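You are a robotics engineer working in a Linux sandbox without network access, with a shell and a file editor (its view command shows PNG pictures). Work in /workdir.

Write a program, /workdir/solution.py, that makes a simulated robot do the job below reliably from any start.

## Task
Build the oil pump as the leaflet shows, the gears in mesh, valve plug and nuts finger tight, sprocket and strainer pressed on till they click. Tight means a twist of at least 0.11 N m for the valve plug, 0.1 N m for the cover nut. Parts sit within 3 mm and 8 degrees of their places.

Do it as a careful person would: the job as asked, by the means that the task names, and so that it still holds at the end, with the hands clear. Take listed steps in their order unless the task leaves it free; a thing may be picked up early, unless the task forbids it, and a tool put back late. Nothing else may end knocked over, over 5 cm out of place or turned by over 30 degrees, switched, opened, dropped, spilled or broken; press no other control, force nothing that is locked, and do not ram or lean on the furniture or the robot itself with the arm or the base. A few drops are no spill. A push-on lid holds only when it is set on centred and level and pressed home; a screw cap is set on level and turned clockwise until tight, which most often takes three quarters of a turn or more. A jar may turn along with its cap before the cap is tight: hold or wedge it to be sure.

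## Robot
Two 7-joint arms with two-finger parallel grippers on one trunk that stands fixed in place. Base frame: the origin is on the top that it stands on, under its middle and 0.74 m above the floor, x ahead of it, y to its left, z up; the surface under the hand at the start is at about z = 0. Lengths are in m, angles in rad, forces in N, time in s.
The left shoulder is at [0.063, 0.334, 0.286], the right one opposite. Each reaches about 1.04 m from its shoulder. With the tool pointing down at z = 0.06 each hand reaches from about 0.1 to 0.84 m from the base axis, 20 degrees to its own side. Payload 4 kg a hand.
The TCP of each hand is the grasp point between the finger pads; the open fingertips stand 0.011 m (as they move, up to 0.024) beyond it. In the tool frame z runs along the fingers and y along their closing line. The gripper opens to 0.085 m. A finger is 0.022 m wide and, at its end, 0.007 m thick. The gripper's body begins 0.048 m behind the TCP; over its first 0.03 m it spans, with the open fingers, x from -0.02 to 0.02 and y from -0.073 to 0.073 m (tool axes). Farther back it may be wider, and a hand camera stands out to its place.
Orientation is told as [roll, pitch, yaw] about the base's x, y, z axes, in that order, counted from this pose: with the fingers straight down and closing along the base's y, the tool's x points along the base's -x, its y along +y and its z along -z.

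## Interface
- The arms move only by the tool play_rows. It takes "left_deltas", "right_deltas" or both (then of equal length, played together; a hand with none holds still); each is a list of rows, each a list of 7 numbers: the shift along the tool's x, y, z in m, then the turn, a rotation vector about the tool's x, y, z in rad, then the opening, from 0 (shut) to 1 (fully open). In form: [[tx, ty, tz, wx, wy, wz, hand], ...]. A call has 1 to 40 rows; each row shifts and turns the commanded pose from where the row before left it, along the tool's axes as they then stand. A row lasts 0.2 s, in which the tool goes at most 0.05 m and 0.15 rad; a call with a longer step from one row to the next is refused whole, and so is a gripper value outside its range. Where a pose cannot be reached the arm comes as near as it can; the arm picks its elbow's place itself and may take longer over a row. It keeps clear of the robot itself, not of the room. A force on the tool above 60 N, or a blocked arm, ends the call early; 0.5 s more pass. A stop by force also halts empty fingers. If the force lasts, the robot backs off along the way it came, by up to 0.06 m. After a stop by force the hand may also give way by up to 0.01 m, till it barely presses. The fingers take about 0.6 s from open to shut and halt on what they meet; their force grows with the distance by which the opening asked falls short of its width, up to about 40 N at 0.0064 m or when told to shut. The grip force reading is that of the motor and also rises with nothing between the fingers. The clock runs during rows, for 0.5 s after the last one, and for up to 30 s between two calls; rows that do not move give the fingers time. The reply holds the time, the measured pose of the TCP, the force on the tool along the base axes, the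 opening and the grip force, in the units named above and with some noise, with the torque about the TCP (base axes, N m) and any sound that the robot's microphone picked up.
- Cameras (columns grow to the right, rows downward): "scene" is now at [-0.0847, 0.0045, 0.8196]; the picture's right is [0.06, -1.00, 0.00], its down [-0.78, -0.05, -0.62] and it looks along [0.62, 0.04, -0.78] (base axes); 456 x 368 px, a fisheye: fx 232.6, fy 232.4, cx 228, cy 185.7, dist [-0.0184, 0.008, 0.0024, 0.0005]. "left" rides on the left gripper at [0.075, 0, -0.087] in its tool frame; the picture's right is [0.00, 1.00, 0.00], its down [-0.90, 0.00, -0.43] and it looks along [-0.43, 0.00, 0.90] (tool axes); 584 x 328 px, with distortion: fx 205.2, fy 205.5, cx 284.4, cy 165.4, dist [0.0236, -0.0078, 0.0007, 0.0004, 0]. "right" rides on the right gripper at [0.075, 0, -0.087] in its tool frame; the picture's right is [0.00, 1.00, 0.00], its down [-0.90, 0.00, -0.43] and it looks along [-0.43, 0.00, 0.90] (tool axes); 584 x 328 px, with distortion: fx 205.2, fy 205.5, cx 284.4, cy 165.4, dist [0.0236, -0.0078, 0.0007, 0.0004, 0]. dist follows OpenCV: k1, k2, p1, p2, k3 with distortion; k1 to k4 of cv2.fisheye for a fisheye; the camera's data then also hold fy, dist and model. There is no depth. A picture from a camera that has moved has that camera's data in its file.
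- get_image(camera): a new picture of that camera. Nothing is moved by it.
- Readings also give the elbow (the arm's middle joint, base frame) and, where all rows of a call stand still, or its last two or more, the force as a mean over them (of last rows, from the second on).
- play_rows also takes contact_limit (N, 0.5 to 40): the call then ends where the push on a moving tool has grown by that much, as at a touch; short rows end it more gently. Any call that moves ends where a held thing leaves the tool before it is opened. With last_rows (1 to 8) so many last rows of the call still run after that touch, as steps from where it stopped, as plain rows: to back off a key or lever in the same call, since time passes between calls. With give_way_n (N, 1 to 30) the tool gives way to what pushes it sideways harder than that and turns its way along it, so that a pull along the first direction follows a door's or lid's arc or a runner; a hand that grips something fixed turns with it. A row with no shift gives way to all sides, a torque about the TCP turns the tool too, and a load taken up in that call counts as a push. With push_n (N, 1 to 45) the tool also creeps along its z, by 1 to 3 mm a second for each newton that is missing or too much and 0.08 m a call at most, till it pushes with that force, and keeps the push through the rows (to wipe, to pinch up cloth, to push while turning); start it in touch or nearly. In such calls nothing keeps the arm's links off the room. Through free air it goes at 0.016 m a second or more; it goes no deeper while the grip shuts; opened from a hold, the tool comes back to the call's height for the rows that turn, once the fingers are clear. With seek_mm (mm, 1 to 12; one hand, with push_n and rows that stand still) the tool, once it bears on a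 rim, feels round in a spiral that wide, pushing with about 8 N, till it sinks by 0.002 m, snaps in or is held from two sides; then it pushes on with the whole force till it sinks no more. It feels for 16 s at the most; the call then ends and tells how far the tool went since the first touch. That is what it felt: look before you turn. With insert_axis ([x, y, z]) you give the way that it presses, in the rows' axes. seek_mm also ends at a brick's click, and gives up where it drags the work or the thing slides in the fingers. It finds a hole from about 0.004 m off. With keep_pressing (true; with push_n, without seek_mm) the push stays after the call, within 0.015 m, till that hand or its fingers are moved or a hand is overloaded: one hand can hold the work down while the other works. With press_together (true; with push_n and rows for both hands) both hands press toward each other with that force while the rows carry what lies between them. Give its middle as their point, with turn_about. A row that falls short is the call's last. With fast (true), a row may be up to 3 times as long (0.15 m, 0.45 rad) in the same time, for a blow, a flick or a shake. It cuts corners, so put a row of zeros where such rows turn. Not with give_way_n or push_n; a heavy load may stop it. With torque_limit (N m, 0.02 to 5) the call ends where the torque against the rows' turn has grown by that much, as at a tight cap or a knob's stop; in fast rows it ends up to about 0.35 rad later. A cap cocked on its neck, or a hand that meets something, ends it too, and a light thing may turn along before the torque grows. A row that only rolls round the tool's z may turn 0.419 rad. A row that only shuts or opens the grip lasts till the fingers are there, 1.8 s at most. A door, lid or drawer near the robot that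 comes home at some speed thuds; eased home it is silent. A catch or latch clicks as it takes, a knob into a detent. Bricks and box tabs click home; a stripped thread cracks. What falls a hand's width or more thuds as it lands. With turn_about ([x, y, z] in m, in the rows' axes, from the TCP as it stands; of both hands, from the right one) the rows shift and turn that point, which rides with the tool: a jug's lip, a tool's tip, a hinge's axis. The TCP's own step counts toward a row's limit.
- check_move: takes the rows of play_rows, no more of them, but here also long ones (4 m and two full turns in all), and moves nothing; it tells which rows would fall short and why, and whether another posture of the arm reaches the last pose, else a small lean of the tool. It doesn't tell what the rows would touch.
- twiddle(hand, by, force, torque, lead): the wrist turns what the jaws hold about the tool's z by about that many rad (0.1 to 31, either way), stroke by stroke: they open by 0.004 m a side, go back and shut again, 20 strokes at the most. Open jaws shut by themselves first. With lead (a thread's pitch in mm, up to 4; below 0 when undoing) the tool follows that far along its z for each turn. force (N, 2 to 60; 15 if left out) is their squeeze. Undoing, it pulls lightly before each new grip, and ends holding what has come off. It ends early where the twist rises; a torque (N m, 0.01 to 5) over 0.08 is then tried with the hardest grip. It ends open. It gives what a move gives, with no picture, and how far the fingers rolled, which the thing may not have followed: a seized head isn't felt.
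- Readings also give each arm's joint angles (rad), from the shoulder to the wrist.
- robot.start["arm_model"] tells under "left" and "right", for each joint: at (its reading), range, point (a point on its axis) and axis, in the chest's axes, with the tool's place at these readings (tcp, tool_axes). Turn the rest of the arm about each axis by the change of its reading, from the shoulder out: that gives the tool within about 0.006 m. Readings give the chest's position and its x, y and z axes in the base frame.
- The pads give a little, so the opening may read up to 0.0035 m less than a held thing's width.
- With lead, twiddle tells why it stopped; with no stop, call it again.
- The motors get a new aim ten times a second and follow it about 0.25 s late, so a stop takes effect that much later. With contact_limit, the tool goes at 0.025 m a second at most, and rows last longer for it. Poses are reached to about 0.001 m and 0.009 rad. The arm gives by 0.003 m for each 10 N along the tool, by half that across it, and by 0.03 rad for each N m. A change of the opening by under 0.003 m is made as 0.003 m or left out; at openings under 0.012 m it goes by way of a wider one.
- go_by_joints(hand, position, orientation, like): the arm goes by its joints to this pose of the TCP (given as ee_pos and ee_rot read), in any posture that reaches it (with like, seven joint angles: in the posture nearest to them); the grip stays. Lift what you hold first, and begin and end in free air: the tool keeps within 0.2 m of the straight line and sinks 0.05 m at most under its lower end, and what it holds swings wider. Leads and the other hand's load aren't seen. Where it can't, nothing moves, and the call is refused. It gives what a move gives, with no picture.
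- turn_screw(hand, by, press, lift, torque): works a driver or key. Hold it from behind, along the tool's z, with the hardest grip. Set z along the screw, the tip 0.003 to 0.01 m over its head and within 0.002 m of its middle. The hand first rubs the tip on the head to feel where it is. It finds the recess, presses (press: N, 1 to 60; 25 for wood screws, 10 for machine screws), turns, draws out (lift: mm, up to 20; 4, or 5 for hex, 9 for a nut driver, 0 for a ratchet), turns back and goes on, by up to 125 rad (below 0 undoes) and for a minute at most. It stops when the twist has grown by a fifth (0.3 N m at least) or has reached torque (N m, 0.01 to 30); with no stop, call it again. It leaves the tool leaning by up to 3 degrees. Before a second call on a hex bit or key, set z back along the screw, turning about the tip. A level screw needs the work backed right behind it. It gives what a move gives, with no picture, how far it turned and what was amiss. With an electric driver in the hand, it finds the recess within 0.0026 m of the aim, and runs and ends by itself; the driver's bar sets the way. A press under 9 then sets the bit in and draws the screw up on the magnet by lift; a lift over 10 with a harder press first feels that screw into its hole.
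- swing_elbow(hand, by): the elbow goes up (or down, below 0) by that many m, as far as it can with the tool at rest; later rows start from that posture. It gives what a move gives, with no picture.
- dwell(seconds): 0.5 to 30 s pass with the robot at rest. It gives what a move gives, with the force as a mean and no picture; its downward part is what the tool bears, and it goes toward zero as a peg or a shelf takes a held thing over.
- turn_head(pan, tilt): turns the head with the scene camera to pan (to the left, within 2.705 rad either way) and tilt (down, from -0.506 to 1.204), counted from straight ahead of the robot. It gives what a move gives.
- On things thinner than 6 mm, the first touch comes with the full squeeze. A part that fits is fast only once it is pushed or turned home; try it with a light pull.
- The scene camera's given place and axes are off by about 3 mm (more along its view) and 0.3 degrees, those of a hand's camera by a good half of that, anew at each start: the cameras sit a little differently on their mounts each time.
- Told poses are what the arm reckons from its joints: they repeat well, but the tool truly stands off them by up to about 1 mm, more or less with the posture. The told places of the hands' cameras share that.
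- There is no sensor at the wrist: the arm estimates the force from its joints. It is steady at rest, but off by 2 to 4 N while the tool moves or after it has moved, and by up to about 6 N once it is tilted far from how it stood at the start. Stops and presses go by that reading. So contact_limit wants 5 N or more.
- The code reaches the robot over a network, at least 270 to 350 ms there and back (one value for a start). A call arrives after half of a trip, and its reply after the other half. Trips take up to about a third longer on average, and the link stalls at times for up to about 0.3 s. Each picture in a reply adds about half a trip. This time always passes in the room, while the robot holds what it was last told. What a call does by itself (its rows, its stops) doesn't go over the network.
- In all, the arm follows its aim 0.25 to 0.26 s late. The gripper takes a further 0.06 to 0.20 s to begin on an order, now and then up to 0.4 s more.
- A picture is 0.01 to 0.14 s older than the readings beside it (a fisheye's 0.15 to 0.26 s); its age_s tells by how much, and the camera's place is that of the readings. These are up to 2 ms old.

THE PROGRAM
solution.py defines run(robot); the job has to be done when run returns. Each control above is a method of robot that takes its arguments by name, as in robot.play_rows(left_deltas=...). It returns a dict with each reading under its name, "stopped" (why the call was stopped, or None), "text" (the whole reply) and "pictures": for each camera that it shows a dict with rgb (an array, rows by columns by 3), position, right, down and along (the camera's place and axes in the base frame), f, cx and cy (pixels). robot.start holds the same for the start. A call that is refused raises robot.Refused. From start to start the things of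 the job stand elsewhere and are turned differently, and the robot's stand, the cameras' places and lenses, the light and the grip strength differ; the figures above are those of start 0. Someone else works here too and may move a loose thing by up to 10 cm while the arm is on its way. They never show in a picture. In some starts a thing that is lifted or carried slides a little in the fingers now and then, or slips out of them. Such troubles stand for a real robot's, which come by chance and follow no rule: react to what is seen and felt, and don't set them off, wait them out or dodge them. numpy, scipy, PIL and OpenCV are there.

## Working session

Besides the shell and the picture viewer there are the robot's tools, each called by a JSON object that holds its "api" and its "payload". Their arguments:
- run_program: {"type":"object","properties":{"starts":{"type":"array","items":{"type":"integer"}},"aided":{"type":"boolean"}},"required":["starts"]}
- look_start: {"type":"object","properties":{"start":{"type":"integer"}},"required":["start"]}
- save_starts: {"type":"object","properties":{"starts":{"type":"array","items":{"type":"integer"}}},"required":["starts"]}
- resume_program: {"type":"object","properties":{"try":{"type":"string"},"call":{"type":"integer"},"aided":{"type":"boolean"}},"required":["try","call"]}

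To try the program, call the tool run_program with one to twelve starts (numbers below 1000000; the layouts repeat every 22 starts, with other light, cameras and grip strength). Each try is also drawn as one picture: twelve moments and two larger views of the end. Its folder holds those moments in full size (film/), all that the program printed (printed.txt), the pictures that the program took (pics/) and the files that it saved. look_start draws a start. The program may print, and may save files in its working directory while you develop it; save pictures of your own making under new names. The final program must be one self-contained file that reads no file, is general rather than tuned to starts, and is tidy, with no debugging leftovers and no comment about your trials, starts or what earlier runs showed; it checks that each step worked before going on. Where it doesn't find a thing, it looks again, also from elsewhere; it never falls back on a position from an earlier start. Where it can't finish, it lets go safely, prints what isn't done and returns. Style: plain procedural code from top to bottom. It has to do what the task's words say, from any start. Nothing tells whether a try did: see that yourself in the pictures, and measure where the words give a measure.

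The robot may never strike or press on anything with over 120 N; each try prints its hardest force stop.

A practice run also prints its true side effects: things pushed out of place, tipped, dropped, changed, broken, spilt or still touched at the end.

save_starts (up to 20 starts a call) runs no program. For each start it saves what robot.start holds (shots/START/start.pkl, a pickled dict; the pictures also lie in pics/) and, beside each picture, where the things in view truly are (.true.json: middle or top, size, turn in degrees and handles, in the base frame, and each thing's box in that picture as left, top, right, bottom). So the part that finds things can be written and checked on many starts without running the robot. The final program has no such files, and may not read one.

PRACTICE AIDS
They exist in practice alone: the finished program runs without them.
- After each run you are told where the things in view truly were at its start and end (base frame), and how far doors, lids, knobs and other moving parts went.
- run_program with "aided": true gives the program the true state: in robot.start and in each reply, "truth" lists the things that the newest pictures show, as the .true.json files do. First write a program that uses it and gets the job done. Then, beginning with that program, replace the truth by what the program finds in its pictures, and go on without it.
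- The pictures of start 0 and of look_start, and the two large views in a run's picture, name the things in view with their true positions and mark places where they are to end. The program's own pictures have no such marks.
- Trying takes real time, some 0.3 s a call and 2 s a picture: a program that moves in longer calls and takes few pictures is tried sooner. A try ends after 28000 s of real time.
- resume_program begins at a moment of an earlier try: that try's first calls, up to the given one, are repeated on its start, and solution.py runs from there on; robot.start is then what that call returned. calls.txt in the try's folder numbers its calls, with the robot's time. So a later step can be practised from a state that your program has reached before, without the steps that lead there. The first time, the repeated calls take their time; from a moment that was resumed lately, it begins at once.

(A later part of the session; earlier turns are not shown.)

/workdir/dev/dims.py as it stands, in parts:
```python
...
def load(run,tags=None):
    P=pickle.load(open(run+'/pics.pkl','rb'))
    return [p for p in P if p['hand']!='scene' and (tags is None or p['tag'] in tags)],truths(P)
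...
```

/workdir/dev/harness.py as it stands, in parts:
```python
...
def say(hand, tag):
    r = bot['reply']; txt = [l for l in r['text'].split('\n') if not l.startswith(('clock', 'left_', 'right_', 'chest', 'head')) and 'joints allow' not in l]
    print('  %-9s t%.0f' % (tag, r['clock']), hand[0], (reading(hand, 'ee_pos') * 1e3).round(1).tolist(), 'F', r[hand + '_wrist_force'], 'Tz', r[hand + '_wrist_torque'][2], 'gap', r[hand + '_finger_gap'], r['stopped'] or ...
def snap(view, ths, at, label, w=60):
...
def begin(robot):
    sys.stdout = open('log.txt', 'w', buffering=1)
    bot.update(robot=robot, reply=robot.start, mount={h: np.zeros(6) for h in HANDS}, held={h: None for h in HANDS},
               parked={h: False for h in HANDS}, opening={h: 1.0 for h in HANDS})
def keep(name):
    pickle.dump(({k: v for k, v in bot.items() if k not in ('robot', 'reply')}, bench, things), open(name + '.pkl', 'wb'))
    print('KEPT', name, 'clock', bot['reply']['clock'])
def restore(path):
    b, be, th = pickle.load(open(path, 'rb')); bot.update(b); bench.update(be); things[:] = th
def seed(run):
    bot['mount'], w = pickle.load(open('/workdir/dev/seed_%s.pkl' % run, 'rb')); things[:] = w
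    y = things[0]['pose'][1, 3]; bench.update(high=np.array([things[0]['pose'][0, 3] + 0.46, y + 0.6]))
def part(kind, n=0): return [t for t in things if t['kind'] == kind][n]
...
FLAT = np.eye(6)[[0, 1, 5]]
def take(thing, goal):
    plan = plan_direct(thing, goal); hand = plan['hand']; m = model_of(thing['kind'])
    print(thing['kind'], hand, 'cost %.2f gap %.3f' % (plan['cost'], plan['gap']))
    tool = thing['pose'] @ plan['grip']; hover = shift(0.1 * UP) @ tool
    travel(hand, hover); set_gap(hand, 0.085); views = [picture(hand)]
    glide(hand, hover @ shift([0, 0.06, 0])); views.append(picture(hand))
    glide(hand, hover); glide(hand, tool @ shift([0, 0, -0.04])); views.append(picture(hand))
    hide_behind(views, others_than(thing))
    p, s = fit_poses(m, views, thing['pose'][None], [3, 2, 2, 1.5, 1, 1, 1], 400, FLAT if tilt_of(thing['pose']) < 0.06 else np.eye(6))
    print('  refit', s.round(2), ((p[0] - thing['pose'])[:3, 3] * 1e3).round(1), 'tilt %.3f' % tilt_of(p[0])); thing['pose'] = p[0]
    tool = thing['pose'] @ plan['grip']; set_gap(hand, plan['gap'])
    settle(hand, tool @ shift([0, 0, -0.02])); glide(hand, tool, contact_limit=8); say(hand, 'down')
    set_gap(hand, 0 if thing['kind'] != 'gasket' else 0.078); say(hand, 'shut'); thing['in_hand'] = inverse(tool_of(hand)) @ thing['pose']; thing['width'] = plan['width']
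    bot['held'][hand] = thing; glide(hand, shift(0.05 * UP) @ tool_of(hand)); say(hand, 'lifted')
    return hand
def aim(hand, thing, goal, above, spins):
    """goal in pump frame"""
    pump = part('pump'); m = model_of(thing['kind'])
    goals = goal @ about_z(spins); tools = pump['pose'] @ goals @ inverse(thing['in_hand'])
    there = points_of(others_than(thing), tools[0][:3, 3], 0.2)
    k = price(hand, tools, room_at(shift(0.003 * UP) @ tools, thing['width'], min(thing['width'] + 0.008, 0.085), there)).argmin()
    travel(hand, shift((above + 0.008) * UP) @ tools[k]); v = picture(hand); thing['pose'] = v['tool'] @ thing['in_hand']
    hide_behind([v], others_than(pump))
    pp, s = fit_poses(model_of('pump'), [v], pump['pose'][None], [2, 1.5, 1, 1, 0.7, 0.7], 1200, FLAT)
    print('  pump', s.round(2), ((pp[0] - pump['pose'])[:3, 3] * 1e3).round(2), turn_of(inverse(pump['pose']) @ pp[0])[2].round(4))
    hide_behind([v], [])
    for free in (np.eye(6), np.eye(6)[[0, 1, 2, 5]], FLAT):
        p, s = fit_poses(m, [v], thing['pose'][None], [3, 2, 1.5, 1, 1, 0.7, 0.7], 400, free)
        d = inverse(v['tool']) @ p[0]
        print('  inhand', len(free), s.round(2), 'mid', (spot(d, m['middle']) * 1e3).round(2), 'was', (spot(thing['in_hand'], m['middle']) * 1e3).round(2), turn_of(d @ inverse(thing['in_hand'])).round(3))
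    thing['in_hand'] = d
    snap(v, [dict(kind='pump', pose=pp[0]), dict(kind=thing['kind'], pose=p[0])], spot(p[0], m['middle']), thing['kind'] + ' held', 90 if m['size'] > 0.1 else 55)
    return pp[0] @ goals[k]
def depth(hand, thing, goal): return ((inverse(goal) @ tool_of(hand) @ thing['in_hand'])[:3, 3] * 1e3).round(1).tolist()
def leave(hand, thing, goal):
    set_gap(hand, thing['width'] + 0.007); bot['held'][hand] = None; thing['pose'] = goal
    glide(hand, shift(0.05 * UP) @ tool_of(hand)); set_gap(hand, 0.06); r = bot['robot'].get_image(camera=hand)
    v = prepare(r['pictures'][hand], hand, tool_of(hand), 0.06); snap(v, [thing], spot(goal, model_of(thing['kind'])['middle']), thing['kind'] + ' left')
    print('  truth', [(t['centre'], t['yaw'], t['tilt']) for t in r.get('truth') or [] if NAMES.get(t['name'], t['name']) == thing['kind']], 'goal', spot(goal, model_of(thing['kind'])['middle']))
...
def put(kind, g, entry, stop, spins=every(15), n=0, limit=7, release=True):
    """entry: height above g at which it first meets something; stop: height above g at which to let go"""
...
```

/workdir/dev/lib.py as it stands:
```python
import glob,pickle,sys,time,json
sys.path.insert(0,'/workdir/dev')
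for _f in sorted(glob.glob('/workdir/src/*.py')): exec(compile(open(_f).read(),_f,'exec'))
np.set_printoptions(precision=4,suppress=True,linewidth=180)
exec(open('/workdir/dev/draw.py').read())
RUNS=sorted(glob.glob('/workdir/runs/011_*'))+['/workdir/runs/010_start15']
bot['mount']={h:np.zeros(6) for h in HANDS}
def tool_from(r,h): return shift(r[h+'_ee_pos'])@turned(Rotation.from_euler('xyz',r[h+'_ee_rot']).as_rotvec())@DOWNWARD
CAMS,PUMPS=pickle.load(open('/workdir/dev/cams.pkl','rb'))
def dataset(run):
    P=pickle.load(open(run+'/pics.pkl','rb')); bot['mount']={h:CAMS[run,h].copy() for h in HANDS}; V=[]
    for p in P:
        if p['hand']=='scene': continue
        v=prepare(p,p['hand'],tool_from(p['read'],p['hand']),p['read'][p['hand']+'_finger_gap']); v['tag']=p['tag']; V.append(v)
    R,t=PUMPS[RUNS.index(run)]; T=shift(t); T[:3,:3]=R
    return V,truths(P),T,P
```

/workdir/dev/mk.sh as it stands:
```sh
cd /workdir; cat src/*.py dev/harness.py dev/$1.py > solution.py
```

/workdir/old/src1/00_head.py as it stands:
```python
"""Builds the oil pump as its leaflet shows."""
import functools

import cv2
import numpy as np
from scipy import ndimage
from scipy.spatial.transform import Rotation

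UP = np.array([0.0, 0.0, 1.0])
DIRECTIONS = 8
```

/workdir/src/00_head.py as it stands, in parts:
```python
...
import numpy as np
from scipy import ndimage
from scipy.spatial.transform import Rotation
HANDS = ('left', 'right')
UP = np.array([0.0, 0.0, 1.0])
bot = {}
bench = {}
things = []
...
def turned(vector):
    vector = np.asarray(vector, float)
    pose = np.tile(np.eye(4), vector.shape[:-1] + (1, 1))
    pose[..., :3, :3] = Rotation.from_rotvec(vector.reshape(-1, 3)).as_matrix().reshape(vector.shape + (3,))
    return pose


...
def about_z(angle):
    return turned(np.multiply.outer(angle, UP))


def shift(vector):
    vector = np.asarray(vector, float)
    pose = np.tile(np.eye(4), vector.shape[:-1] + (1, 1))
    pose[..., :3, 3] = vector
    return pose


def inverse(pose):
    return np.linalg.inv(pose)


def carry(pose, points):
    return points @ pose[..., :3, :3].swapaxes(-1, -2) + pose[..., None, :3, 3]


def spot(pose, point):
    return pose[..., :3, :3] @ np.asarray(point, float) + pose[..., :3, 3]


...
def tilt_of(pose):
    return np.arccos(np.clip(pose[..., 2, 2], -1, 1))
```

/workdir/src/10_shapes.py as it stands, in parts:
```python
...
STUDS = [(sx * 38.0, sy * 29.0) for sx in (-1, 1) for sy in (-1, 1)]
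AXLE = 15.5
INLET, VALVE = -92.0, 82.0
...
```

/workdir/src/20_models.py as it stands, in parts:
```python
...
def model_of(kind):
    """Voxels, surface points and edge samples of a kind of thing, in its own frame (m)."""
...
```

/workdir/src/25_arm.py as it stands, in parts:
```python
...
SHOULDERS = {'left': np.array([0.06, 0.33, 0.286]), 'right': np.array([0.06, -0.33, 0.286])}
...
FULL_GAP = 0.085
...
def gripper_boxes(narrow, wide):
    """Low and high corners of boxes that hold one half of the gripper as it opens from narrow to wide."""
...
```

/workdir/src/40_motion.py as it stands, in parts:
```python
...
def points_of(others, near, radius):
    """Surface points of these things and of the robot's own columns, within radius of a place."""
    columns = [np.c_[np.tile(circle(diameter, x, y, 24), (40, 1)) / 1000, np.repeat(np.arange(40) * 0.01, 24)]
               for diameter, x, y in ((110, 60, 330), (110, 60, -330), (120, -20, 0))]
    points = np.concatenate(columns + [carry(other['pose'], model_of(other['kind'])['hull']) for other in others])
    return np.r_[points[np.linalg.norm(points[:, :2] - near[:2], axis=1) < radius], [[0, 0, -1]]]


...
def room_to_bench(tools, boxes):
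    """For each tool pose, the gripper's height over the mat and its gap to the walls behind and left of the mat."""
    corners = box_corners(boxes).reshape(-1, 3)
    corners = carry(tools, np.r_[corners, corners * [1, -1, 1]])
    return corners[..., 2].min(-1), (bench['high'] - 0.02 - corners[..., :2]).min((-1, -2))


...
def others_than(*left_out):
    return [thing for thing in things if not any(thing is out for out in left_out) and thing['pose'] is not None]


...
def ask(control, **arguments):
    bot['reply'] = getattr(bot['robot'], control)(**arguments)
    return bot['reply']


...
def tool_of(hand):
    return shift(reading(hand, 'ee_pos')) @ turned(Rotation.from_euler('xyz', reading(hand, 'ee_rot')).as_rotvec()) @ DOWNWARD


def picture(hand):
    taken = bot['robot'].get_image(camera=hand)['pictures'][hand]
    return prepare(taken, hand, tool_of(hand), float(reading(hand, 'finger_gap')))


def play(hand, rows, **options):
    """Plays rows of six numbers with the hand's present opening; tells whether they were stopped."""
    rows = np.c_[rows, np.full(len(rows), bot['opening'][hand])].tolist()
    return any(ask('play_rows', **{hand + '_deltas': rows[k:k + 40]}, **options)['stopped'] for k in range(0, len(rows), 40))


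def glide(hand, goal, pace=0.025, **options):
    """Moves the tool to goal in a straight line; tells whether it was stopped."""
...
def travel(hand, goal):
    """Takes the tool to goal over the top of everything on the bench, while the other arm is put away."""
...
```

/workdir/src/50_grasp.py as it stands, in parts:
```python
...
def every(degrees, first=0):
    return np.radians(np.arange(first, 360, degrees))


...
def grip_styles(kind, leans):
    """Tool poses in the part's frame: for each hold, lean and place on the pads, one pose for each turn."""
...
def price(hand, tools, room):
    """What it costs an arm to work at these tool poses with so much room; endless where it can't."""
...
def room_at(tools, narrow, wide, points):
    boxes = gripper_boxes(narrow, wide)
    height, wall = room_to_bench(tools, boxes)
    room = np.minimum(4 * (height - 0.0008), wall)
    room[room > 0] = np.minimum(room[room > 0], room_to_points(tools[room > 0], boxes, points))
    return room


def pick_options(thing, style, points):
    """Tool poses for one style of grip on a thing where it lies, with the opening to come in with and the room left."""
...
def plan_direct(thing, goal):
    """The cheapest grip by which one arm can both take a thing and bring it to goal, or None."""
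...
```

View /workdir/runs/014_start5/shots.png

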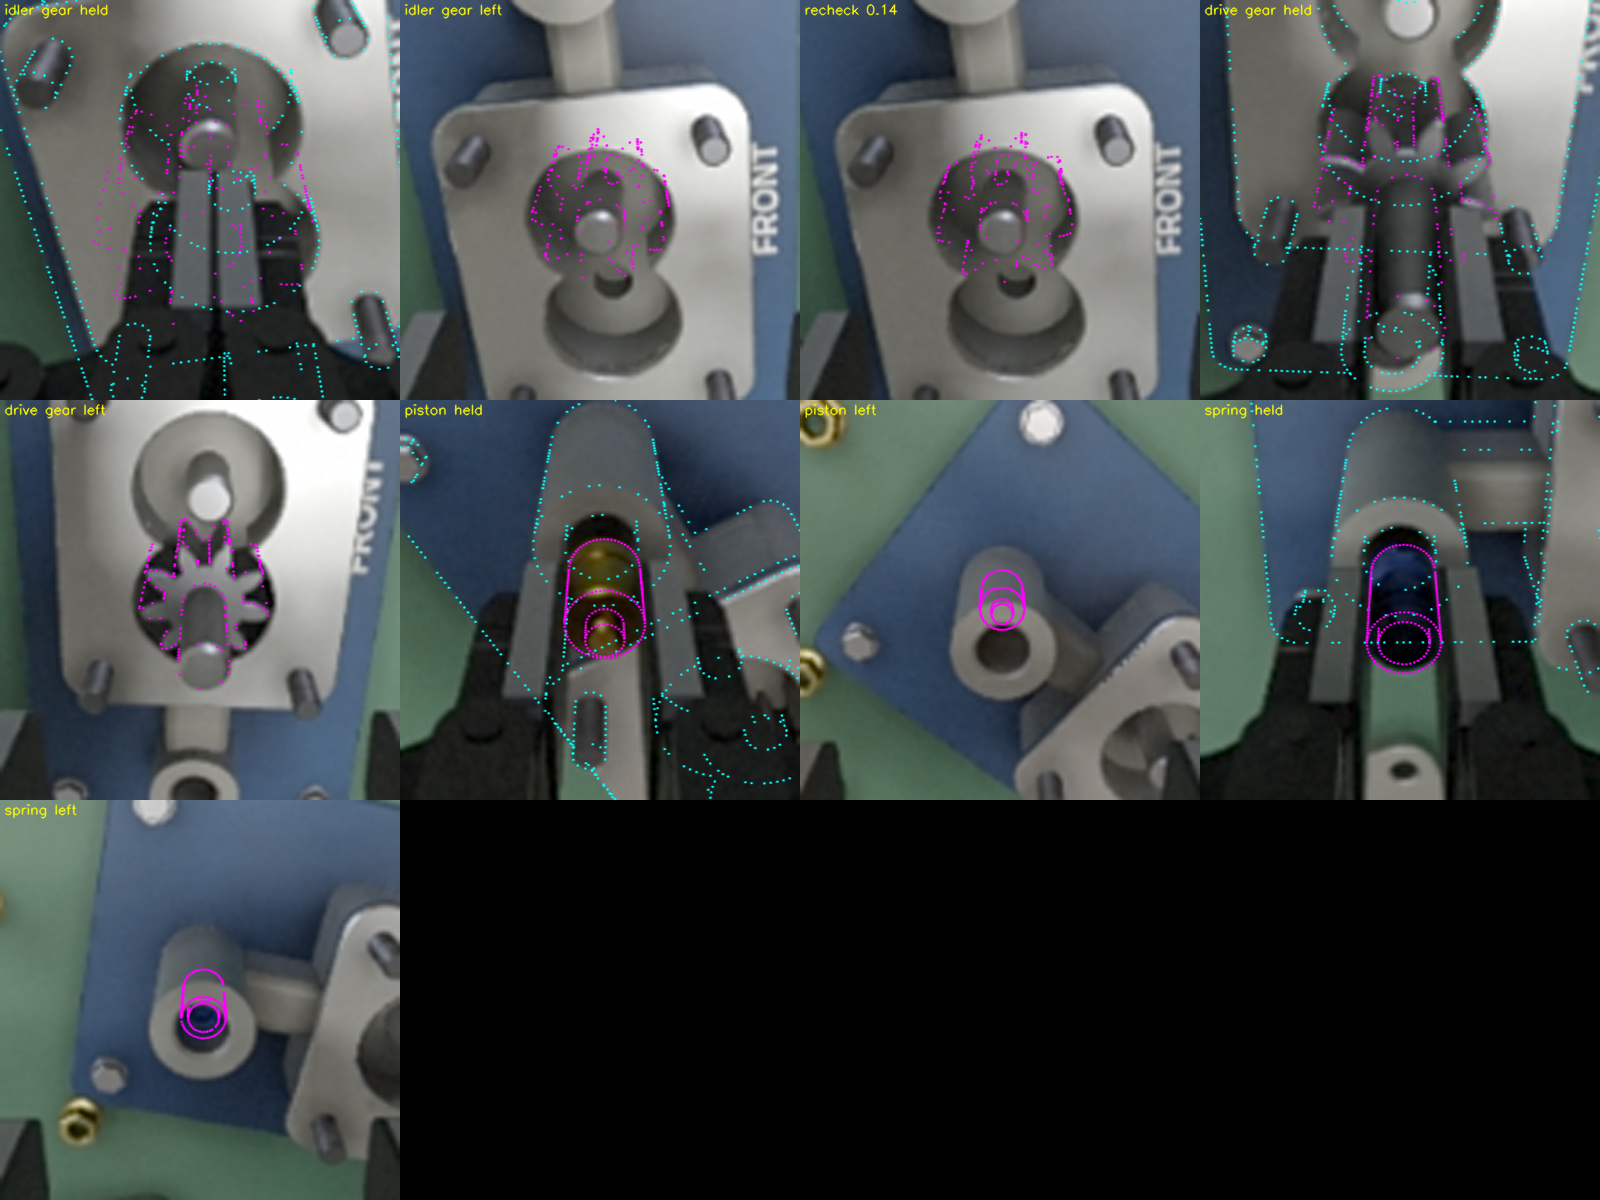

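```bash
cd /workdir && ls runs/014_start5/pics | grep png | head -12 | tr '\n' ' '; sed -n 28,42p runs/014_start5/calls.txt | tr '\n' ';'; python - <<'EOF'
import cv2,glob,numpy as np
f=sorted(glob.glob('/workdir/runs/014_start5/pics/*left.png')); print(f[:9])
ims=[cv2.imread(x)[:240,120:460] for x in f[:8]]
cv2.imwrite('/workdir/dev/v.png',np.vstack([np.hstack(ims[:4]),np.hstack(ims[4:8])]))
EOF
```

```text
036_left.png 042_left.png 044_left.png 048_left.png 062_left.png 073_left.png 074_left.png 078_left.png 080_left.png 084_left.png 097_left.png 106_left.png 28 56.7 s play_rows;29 60.4 s go_by_joints;30 62.0 s play_rows;31 62.5 s get_image;32 64.1 s play_rows;33 64.4 s get_image;34 66.1 s play_rows;35 67.5 s play_rows;36 67.8 s get_image;37 69.7 s play_rows;38 70.8 s play_rows;39 71.9 s play_rows;40 72.9 s play_rows;41 74.6 s play_rows;42 77.0 s play_rows;['/workdir/runs/014_start5/pics/036_left.png', '/workdir/runs/014_start5/pics/042_left.png', '/workdir/runs/014_start5/pics/044_left.png', '/workdir/runs/014_start5/pics/048_left.png', '/workdir/runs/014_start5/pics/062_left.png', '/workdir/runs/014_start5/pics/073_left.png', '/workdir/runs/014_start5/pics/074_left.png', '/workdir/runs/014_start5/pics/078_left.png', '/workdir/runs/014_start5/pics/080_left.png']
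```

View /workdir/dev/v.png

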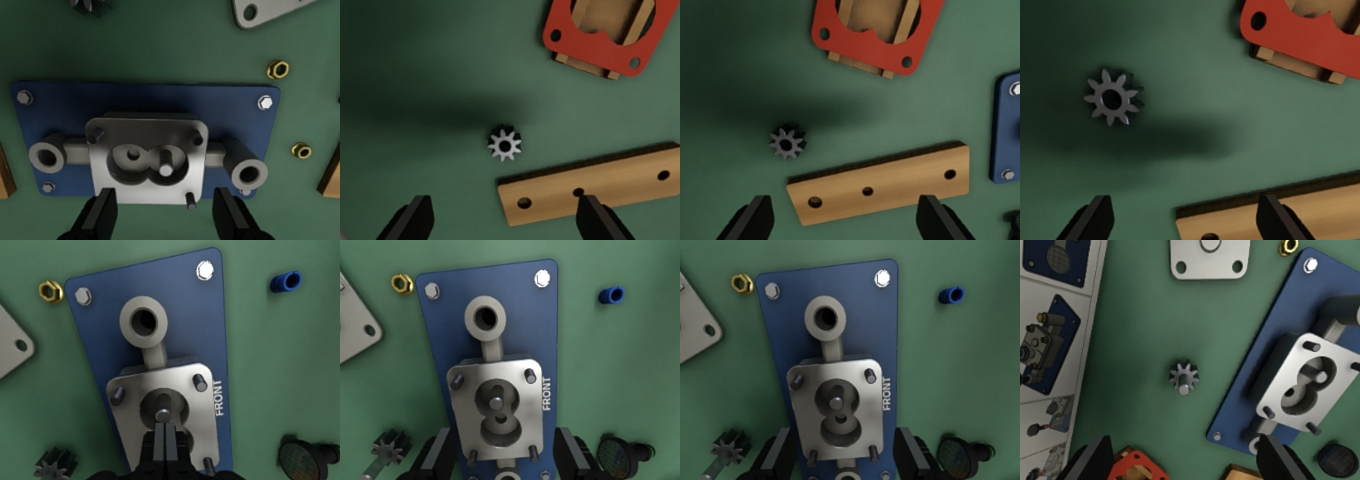

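```bash
cd /workdir
cat >> src/50_grasp.py <<'EOF'


SQUAT = ('idler gear', 'gasket', 'cover', 'nut', 'sprocket')
STRAINER_REST = 1.24


def free_spots(thing):
    """Places on the mat with room around them that both arms reach, the best first."""
    x, y = np.meshgrid(np.arange(bench['low'][0] + 0.1, bench['high'][0] - 0.1, 0.01),
                       np.arange(bench['low'][1] + 0.1, bench['high'][1] - 0.12, 0.01))
    places = np.c_[x.ravel(), y.ravel()]
    points = points_of(others_than(thing), np.zeros(2), 2)
    room = cKDTree(points[points[:, 2] < 0.15, :2]).query(places)[0] - model_of(thing['kind'])['size'] / 2
    reach = np.array([np.linalg.norm(places - SHOULDERS[hand][:2], axis=1) for hand in HANDS])
    worth = np.minimum(room, 0.07) - 0.5 * np.maximum(0.27 - reach.min(0), 0) - 0.5 * np.maximum(reach.max(0) - 0.62, 0)
    worth -= 0.02 * np.abs(reach[0] - reach[1])
    chosen = []
    for k in np.argsort(-worth):
        if all(np.linalg.norm(places[k] - other) > 0.08 for other in chosen):
            chosen.append(places[k])
            if len(chosen) == 3:
                return np.c_[chosen, np.zeros(3)]


def set_down_options(hand, thing, in_hand, width, places, on_side):
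    """Poses in which a thing held like this can be left on the mat, with their costs."""
    kind, grip = thing['kind'], inverse(in_hand)
    angles = [STRAINER_REST] if kind == 'strainer' else [np.pi / 2] if on_side else [0, 0.25, 0.5] if kind in SQUAT else [0]
    gap = min(width + 0.008, FULL_GAP)
    poses, costs = [], []
    for angle in angles:
        pose = min((turned(sign * angle * grip[:3, 1]) for sign in (1, -1)), key=lambda option: (option @ grip)[2, 2])
        foot = carry(pose, model_of(kind)['hull'])[:, 2].min()
        drop = max(0.0015 - room_to_bench(pose @ grip, gripper_boxes(width, gap))[0] + foot, 0.0)
        if (pose @ grip)[2, 2] > -0.45 or drop > (0.01 if kind in SQUAT or on_side else 0.002):
            continue
        pose = shift((drop - foot) * UP - spot(pose, model_of(kind)['middle']) * [1, 1, 0]) @ pose
        for place in places:
            options = shift(place) @ about_z(every(20)) @ pose
            room = room_at(shift(0.003 * UP) @ options @ grip, width, gap, points_of(others_than(thing), place, 0.25))
            poses.append(options)
            costs.append(price(hand, options @ grip, room) + 150 * drop + 3 * (angle - angles[0]) + 1 + (pose @ grip)[2, 2])
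    return (np.concatenate(poses), np.concatenate(costs)) if poses else (np.zeros((1, 4, 4)), np.array([np.inf]))


def plan_shift(thing):
    """The cheapest grip by which a thing can be moved to a free place and stood up there, or None."""
    here = points_of(others_than(thing), thing['pose'][:3, 3], 0.25)
    places = free_spots(thing)
    picks = []
    for style in grip_styles(thing['kind'], np.arange(-6, 7) * 0.25):
        tools, gaps, rooms = pick_options(thing, style, here)
        for hand in HANDS:
            costs = price(hand, tools, rooms) + style['cost'] + abs(style['lean']) + 1 + tools[:, 2, 2] + 0.4 * bot['parked'][hand]
            k = costs.argmin()
            picks.append(dict(cost=costs[k], hand=hand, grip=style['grips'][k], gap=gaps[k], width=style['width']))
    for on_side in (False, True):
        best = dict(cost=np.inf)
        for pick in sorted(picks, key=lambda option: option['cost']):
            if pick['cost'] < best['cost']:
                cost = pick['cost'] + set_down_options(pick['hand'], thing, inverse(pick['grip']), pick['width'], places, on_side)[1].min()
                best = dict(pick, cost=cost, on_side=on_side) if cost < best['cost'] else best
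        if best['cost'] < np.inf:
            return best
    return None
EOF
sed -i 's/^from scipy import ndimage$/from scipy import ndimage\nfrom scipy.spatial import cKDTree/' src/00_head.py
cat > dev/t5.py <<'EOF'
exec(open('/workdir/dev/lib.py').read())
def seat(x, y, z): return shift([x / 1e3, y / 1e3, z / 1e3])
GO={'spindle':seat(AXLE,0,16.5),'idler gear':seat(AXLE,0,39.5),'drive gear':seat(-AXLE,0,17),'piston':seat(VALVE,0,58),'spring':seat(VALVE,0,57),'plug':seat(VALVE,0,58.5),'gasket':seat(0,0,52.5),'cover':seat(0,0,54),'nut':seat(38,29,64),'sprocket':seat(-AXLE,0,78),'strainer':seat(INLET,0,30)}
bot.update(parked={h:True for h in HANDS},held={h:None for h in HANDS})
for run in RUNS:
    bot['mount'],w=pickle.load(open('/workdir/dev/seed_%s.pkl'%run.split('start')[1],'rb')); things[:]=w; p=w[0]['pose']
    bench.update(high=np.array([p[0,3]+0.46,p[1,3]+0.6]),low=np.array([p[0,3]-0.34,p[1,3]-0.6])); out=[]; t0=time.time()
    for kind in GO:
        for th in [t for t in things if t['kind']==kind]:
            pl=plan_direct(th,p@GO[kind])
            if pl is None or pl['cost']>3:
                sh=plan_shift(th)
                out.append('%s(T%d) %s->%s'%(kind[:6],np.degrees(tilt_of(th['pose'])),pl and '%.1f'%pl['cost'],sh and '%s%.1f t%d%s'%(sh['hand'][0],sh['cost'],180-np.degrees(tilt_of(th['pose']@sh['grip'])),'S' if sh['on_side'] else '')))
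            things[:]=[t for t in things if t is not th]
    print(run[-8:],'%.0fs'%(time.time()-t0),'; '.join(out))
EOF
python dev/t5.py
```

```text
1_start0 2s piston(T0) None->l1.1 t14; spring(T0) None->l3.6 t14; nut(T0) None->l1.7 t14
1_start1 2s idler (T0) None->r1.9 t28; drive (T0) None->l0.7 t0; piston(T90) None->l2.8 t5S; gasket(T0) None->l2.2 t0; nut(T0) None->r2.3 t28
_start14 0s nut(T98) None->None
1_start2 2s drive (T0) None->l0.8 t0; plug(T0) None->r1.3 t14; gasket(T28) None->r2.1 t14; nut(T0) None->None; nut(T0) None->l2.3 t28; sprock(T26) 3.6->l0.9 t26
_start20 1s nut(T0) None->l1.9 t14
1_start5 1s plug(T0) None->r2.0 t42; nut(T0) None->l1.9 t14
1_start6 1s nut(T0) None->r2.3 t14; nut(T96) None->r5.5 t11; nut(T0) None->r1.6 t14; sprock(T0) None->r1.6 t28; strain(T70) None->r2.0 t13
1_start7 1s piston(T0) None->r0.8 t0; plug(T0) None->r0.7 t0; cover(T11) None->None; sprock(T0) None->l1.2 t14
1_start8 1s cover(T0) None->None; nut(T0) None->l2.3 t28
1_start9 0s strain(T71) None->l1.8 t16
_start15 1s plug(T0) None->r2.1 t42; nut(T0) None->l2.7 t28; nut(T0) None->r1.5 t14; nut(T40) None->None; nut(T0) None->None; strain(T71) None->r1.9 t1
```

```bash
cd /workdir && python - <<'EOF'
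s=open('dev/harness.py').read()
s=s.replace("bench.update(high=np.array([things[0]['pose'][0, 3] + 0.46, y + 0.6]))","bench.update(high=np.array([things[0]['pose'][0, 3] + 0.46, y + 0.6]))")
s=s.replace("bench.update(be); things[:] = th","bench.update(be); things[:] = th; bench['low'] = bench['high'] - [0.8, 1.2]")
s=s.replace("""def take(thing, goal):
    plan = plan_direct(thing, goal); hand""","""def take(thing, goal):
    plan = plan_direct(thing, goal)
    if plan is None:
        plan = plan_shift(thing); hand = grab(thing, plan)
        poses, costs = set_down_options(hand, thing, thing['in_hand'], thing['width'], free_spots(thing), plan['on_side']); pose = poses[costs.argmin()]
        tool = pose @ inverse(thing['in_hand']); travel(hand, shift(0.02 * UP) @ tool); glide(hand, tool, contact_limit=6); say(hand, 'setdown')
        leave(hand, thing, pose); keep(thing['kind'][:4] + '0'); plan = plan_direct(thing, goal)
    return grab(thing, plan)
def grab(thing, plan):
    hand""")
s=s.replace("    for free in (np.eye(6), np.eye(6)[[0, 1, 2, 5]], FLAT):","    for free in (np.eye(6), FLAT):")
open('dev/harness.py','w').write(s)
EOF
cat > dev/p1.py <<'EOF'
def run(robot):
    begin(robot); restore('/workdir/runs/014_start5/spri3.pkl'); pump = part('pump')
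    hand, th, goal = put('plug', seat(VALVE, 0, 58.5), 0.009, -0.001, release=False); keep('plug3')
    play(hand, np.zeros((5, 6)), push_n=8); say(hand, 'push'); print(depth(hand, th, goal)); keep('plug4')
    for k in range(3):
        ask('twiddle', hand=hand, by=20, force=15, torque=0.16, lead=1.5); say(hand, 'twiddle'); print(depth(hand, th, goal)); print(bot['reply']['text'].split('\n')[0])
        if bot['reply']['stopped']: break
    leave(hand, th, goal); keep('plug5')
    put('gasket', seat(0, 0, 52.5), 0.018, -0.001, every(180))
    put('cover', seat(0, 0, 54), 0.037, -0.001, every(360))
EOF
sh dev/mk.sh p1
```

```text
(no output)
```

{"api": "resume_program", "payload": {"try": "014_start5", "call": 112, "aided": true}}

```text
start 5: the program ran to its end; ended at 488 s after 112 calls; force stops 0; side effects: none; picture: runs/015_start5/film.png
truly, at the start (base frame, m): idler gear middle [0.338, 0.186, 0.012], turned -84.0 degrees; drive gear middle [0.414, -0.119, 0.037], turned 151.0 degrees; relief piston middle [0.484, -0.401, 0.012], turned 55.0 degrees; red gasket middle [0.428, 0.073, 0.017], turned -120.0 degrees; pump cover middle [0.444, -0.267, 0.011], turned 112.0 degrees; cover nut middle [0.285, -0.322, 0.005], turned 84.0 degrees; cover nut middle [0.533, -0.343, 0.005], turned 131.0 degrees; cover nut middle [0.277, -0.396, 0.017], turned -49.0 degrees; cover nut middle [0.362, -0.277, 0.005], turned -173.0 degrees; drive sprocket middle [0.317, -0.531, 0.013], turned -59.0 degrees; pickup strainer middle [0.136, -0.076, 0.016], turned 83.0 degrees; cover rest middle [0.379, -0.377, 0.008], turned -90.0 degrees; leaflet middle [0.63, -0.081, 0.133], turned -90.0 degrees; valve block middle [0.263, -0.464, 0.012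], turned -94.0 degrees; gasket rest middle [0.428, 0.073, 0.008], turned -120.0 degrees; gear block middle [0.257, 0.103, 0.008], turned -90.0 degrees
truly, at the end (base frame, m): idler spindle middle [0.287, -0.178, 0.039], turned -1.0 degrees; idler gear middle [0.407, 0.222, 0.012], turned -87.0 degrees; drive gear middle [0.287, -0.146, 0.054], turned 132.0 degrees; relief spring middle [0.18, -0.25, 0.012], turned -93.0 degrees; red gasket middle [0.287, -0.163, 0.053], turned -90.0 degrees; pump cover middle [0.287, -0.162, 0.064], turned -91.0 degrees; valve plug middle [0.287, -0.244, 0.069], turned 50.0 degrees; cover nut middle [0.533, -0.343, 0.005], turned 131.0 degrees; cover nut middle [0.277, -0.396, 0.017], turned -49.0 degrees; cover nut middle [0.362, -0.277, 0.005], turned -173.0 degrees; drive sprocket middle [0.317, -0.531, 0.013], turned -59.0 degrees; pickup strainer middle [0.136, -0.076, 0.016], turned 83.0 degrees; cover rest middle [0.379, -0.377, 0.008], turned -90.0 degrees; gear block middle [0.257, 0.103, 0.008], turned -90.0 degrees; gasket rest middle [0.428, 0.073, 0.008], turned -120.0 degrees; valve block middle [0.263, -0.464, 0.012], turned -94.0 degrees
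```

```bash
cd /workdir && grep -v "inhand 6" runs/015_start5/log.txt; tail -1 runs/015_start5/calls.txt; tail -1 runs/014_start5/calls.txt
```

```text
plug right cost 2.02 gap 0.033
  refit [0.51] [ 0.7 -1.1  0. ] tilt 0.000
  down      t226 r [77.3, -454.1, 31.8] F [-3.2, 0.2, 2.3] Tz -0.24 gap 0.032  
  shut      t227 r [77.2, -454.3, 31.8] F [-2.5, 1.1, 2.4] Tz -0.12 gap 0.0188  
  lifted    t229 r [76.9, -453.9, 81.0] F [-1.7, 1.0, 0.3] Tz -0.05 gap 0.0188  
  setdown   t241 r [448.1, -95.3, 31.3] F [-1.7, 0.3, -0.2] Tz -0.12 gap 0.0188  
  truth [([0.446, -0.079, 0.011], 100.0, 0)] goal [ 0.4463 -0.0819  0.0101]
KEPT plug0 clock 245.6
plug left cost 0.81 gap 0.033
  refit [0.59] [-0.9  3.5  0. ] tilt 0.000
  down      t267 l [445.2, -78.3, 35.0] F [-0.7, -0.2, 1.7] Tz 0.02 gap 0.0323  
  shut      t269 l [445.3, -78.3, 35.5] F [-0.5, -0.3, 2.1] Tz 0.01 gap 0.0188  
  lifted    t270 l [445.6, -78.5, 85.7] F [0.1, 0.5, -1.8] Tz 0.04 gap 0.0188  
KEPT plug1 clock 269.9
  pump [0.51] [0.17 0.09 0.  ] -0.0011
  inhand 3 [0.44] mid [-0.3   0.73 25.35] was [ 0.09 -0.   25.35] [ 0.    -0.    -0.013]
[-0.7, 0.7, 11.9]
KEPT plug2 clock 278.4
  insert    t280 l [286.8, -243.3, 99.4] F [1.5, -0.8, -2.9] Tz 0.12 gap 0.0188 stopped in row 1 (left hand): the force on the tool changed by as much as was asked; the commanded pose now lies on the row's line, as far along as the tool got stopped in row 1 (left hand): the force on the tool changed by as much as was asked; the commanded pose now lies on the row's line, as far along as the tool got
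[-0.4, 0.6, 4.7]
KEPT plug3 clock 279.8
  push      t282 l [286.9, -243.7, 99.4] F [-1.3, 3.4, 8.9] Tz -0.05 gap 0.0188  
[-0.3, 0.2, 4.7]
KEPT plug4 clock 281.6
  twiddle   t343 l [286.4, -245.0, 96.6] F [0.8, -0.3, 0.3] Tz 0.19 gap 0.0287  fingers rolled: 15.882 strokes: 6
[1.1, -0.9, 1.9]
clock: 343.1
  twiddle   t395 l [286.5, -244.1, 95.3] F [-0.3, 0.9, 0.4] Tz -0.01 gap 0.0287 the twist at the wrist rose to the torque asked for fingers rolled: 8.762 strokes: 5 stopped: the twist at the wrist rose to the torque asked for
[1.3, 0.8, 0.6]
clock: 395.1
  truth [([0.287, -0.244, 0.069], 50.0, 0)] goal [ 0.2864 -0.2438  0.0694]
KEPT plug5 clock 399.2
gasket left cost 2.07 gap 0.085
  refit [0.71] [-0.7  0.1  0. ] tilt 0.000
  down      t418 l [427.2, 74.0, 26.5] F [-0.1, -0.9, 0.2] Tz 0.02 gap 0.0851  
  shut      t419 l [426.7, 74.2, 26.8] F [-0.4, 0.6, 2.8] Tz -0.04 gap 0.0799  
  lifted    t421 l [427.6, 74.2, 76.7] F [0.9, -0.9, 0.3] Tz -0.12 gap 0.0799  
KEPT gask1 clock 420.8
  pump [0.35] [-0.12  0.41  0.  ] -0.0007
  inhand 3 [0.47] mid [-0.88  1.35  9.8 ] was [ 0.01 -0.66  9.8 ] [-0.    -0.    -0.003]
[0.2, -0.2, 20.8]
KEPT gask2 clock 431.5
  insert    t433 l [287.8, -162.8, 65.0] F [-1.2, 0.2, 4.5] Tz 0.07 gap 0.0799  
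[-0.4, -0.3, 1.7]
  truth [([0.287, -0.163, 0.053], -90.0, 0)] goal [ 0.2861 -0.1615  0.0535]
KEPT gask3 clock 437.6
cover right cost 1.39 gap 0.085
  refit [0.56] [ 0.7 -1.3  0. ] tilt 0.000
  down      t463 r [443.3, -268.5, 14.8] F [-0.7, -0.5, 0.7] Tz 0.1 gap 0.0851  
  shut      t465 r [443.7, -268.5, 15.3] F [-2.0, 0.6, 2.5] Tz 0.12 gap 0.0799  
  lifted    t466 r [443.8, -268.0, 65.8] F [-0.5, -0.5, -2.1] Tz 0.14 gap 0.0799  
KEPT cove1 clock 466.0
  pump [0.35] [-0.44 -0.18  0.  ] -0.0022
  inhand 3 [0.38] mid [-0.47 -1.11  4.3 ] was [-0.23 -0.21  4.3 ] [ 0.    -0.    -0.013]
[-0.6, -0.1, 40.0]
KEPT cove2 clock 480.0
  insert    t483 r [286.8, -161.6, 68.8] F [-1.1, -1.0, -1.0] Tz 0.07 gap 0.0799 stopped in row 2 (right hand): the force on the tool changed by as much as was asked; the commanded pose now lies on the row's line, as far along as the tool got stopped in row 2 (right hand): the force on the tool changed by as much as was asked; the commanded pose now lies on the row's line, as far along as the tool got
[-0.1, -0.1, -0.3]
  truth [([0.287, -0.162, 0.064], -91.0, 0)] goal [ 0.2858 -0.1621  0.0647]
KEPT cove3 clock 487.4
224 487.7 s get_image
139 243.4 s get_image
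```

View /workdir/runs/015_start5/shots.png

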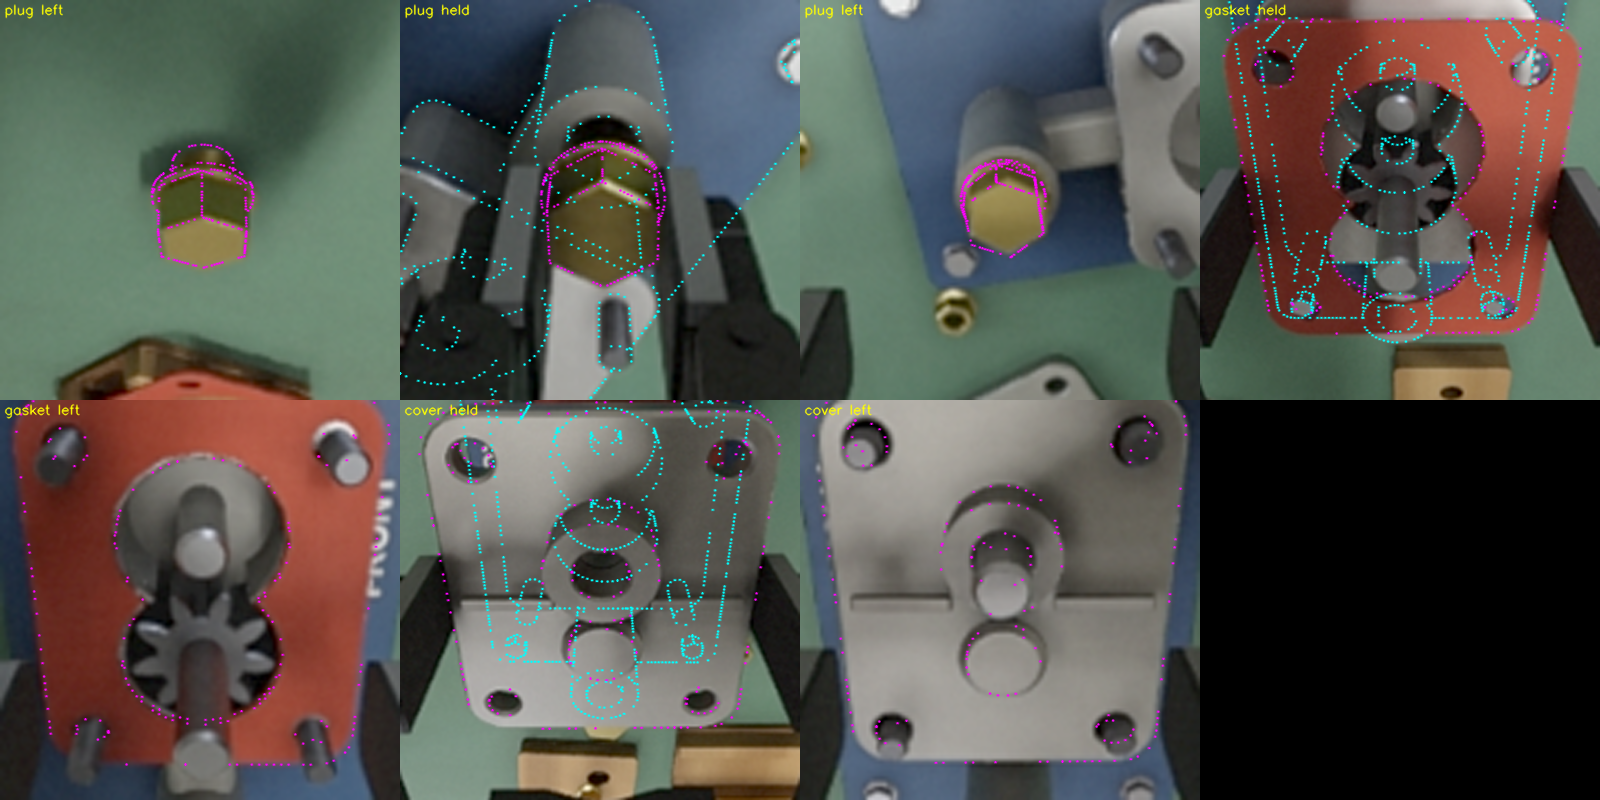

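```bash
cd /workdir
sed -i "s/' '.join(txt)\[:330\])/' '.join(txt).replace(str(r['stopped']), '')[:330])/; s/r\['stopped'\] or '', /(r['stopped'] or '')[:75], /" dev/harness.py
cat > dev/p1.py <<'EOF'
def run(robot):
    begin(robot); restore('/workdir/runs/015_start5/cove3.pkl'); pump = part('pump')
    for n, tq in ((3, 0.2), (0, 0.3)):
        hand, th, goal = put('nut', seat(*STUDS[n], 63.3), 0.0075, -0.001, n=n, release=False); keep('nut3%d' % n)
        play(hand, np.zeros((5, 6)), push_n=6); say(hand, 'push'); print(depth(hand, th, goal))
        for k in range(4):
            ask('twiddle', hand=hand, by=31, force=15, torque=tq, lead=1.25); say(hand, 'twiddle'); print(depth(hand, th, goal))
            if bot['reply']['stopped']: break
        leave(hand, th, goal); keep('nut5%d' % n)
    hand, th, goal = put('sprocket', seat(-AXLE, 0, 76), 0.015, -0.001, release=False); keep('spr3')
    for f in (10, 20, 30, 42):
        play(hand, np.zeros((8, 6)), push_n=f); say(hand, 'push%d' % f); print(depth(hand, th, goal))
    leave(hand, th, goal); keep('spr5')
    hand, th, goal = put('strainer', seat(INLET, 0, 29.7), 0.012, -0.001, release=False); keep('str3')
    axis = tool_of(hand)[2, :3] * -1; print(axis)
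    for f in (10, 20, 30, 42):
        try: play(hand, np.zeros((8, 6)), push_n=f, insert_axis=axis.tolist())
        except robot.Refused as e:
            print(e); play(hand, np.zeros((8, 6)), push_n=f, seek_mm=2, insert_axis=axis.tolist())
        say(hand, 'push%d' % f); print(depth(hand, th, goal))
    leave(hand, th, goal); keep('str5')
EOF
sh dev/mk.sh p1
```

```text
(no output)
```

{"api": "resume_program", "payload": {"try": "015_start5", "call": 224, "aided": true}}

```text
start 5: the program ran to its end; ended at 901 s after 129 calls; force stops 0; side effects: none; picture: runs/016_start5/film.png
truly, at the start (base frame, m): idler gear middle [0.338, 0.186, 0.012], turned -84.0 degrees; drive gear middle [0.414, -0.119, 0.037], turned 151.0 degrees; relief piston middle [0.484, -0.401, 0.012], turned 55.0 degrees; red gasket middle [0.428, 0.073, 0.017], turned -120.0 degrees; pump cover middle [0.444, -0.267, 0.011], turned 112.0 degrees; cover nut middle [0.285, -0.322, 0.005], turned 84.0 degrees; cover nut middle [0.533, -0.343, 0.005], turned 131.0 degrees; cover nut middle [0.277, -0.396, 0.017], turned -49.0 degrees; cover nut middle [0.362, -0.277, 0.005], turned -173.0 degrees; drive sprocket middle [0.317, -0.531, 0.013], turned -59.0 degrees; pickup strainer middle [0.136, -0.076, 0.016], turned 83.0 degrees; cover rest middle [0.379, -0.377, 0.008], turned -90.0 degrees; leaflet middle [0.63, -0.081, 0.133], turned -90.0 degrees; valve block middle [0.263, -0.464, 0.012], turned -94.0 degrees; gasket rest middle [0.428, 0.073, 0.008], turned -120.0 degrees; gear block middle [0.257, 0.103, 0.008], turned -90.0 degrees
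truly, at the end (base frame, m): drive gear middle [0.287, -0.146, 0.054], turned 132.0 degrees; relief spring middle [0.18, -0.25, 0.012], turned -93.0 degrees; red gasket middle [0.287, -0.163, 0.053], turned -89.0 degrees; pump cover middle [0.287, -0.162, 0.064], turned -91.0 degrees; valve plug middle [0.089, -0.458, 0.011], turned 18.0 degrees; cover nut middle [0.258, -0.124, 0.068], turned 48.0 degrees; cover nut middle [0.533, -0.343, 0.005], turned 131.0 degrees; cover nut middle [0.316, -0.2, 0.068], turned 70.0 degrees; drive sprocket middle [0.287, -0.146, 0.084], turned -23.0 degrees; pickup strainer middle [0.287, -0.07, 0.057], turned 44.0 degrees; gear block middle [0.257, 0.103, 0.008], turned -90.0 degrees; gasket rest middle [0.428, 0.073, 0.008], turned -120.0 degrees; leaflet middle [0.63, -0.081, 0.133], turned -90.0 degrees; cover rest middle [0.379, -0.377, 0.008], turned -90.0 degrees; valve block middle [0.263, -0.464, 0.012], turned -94.0 degrees
```

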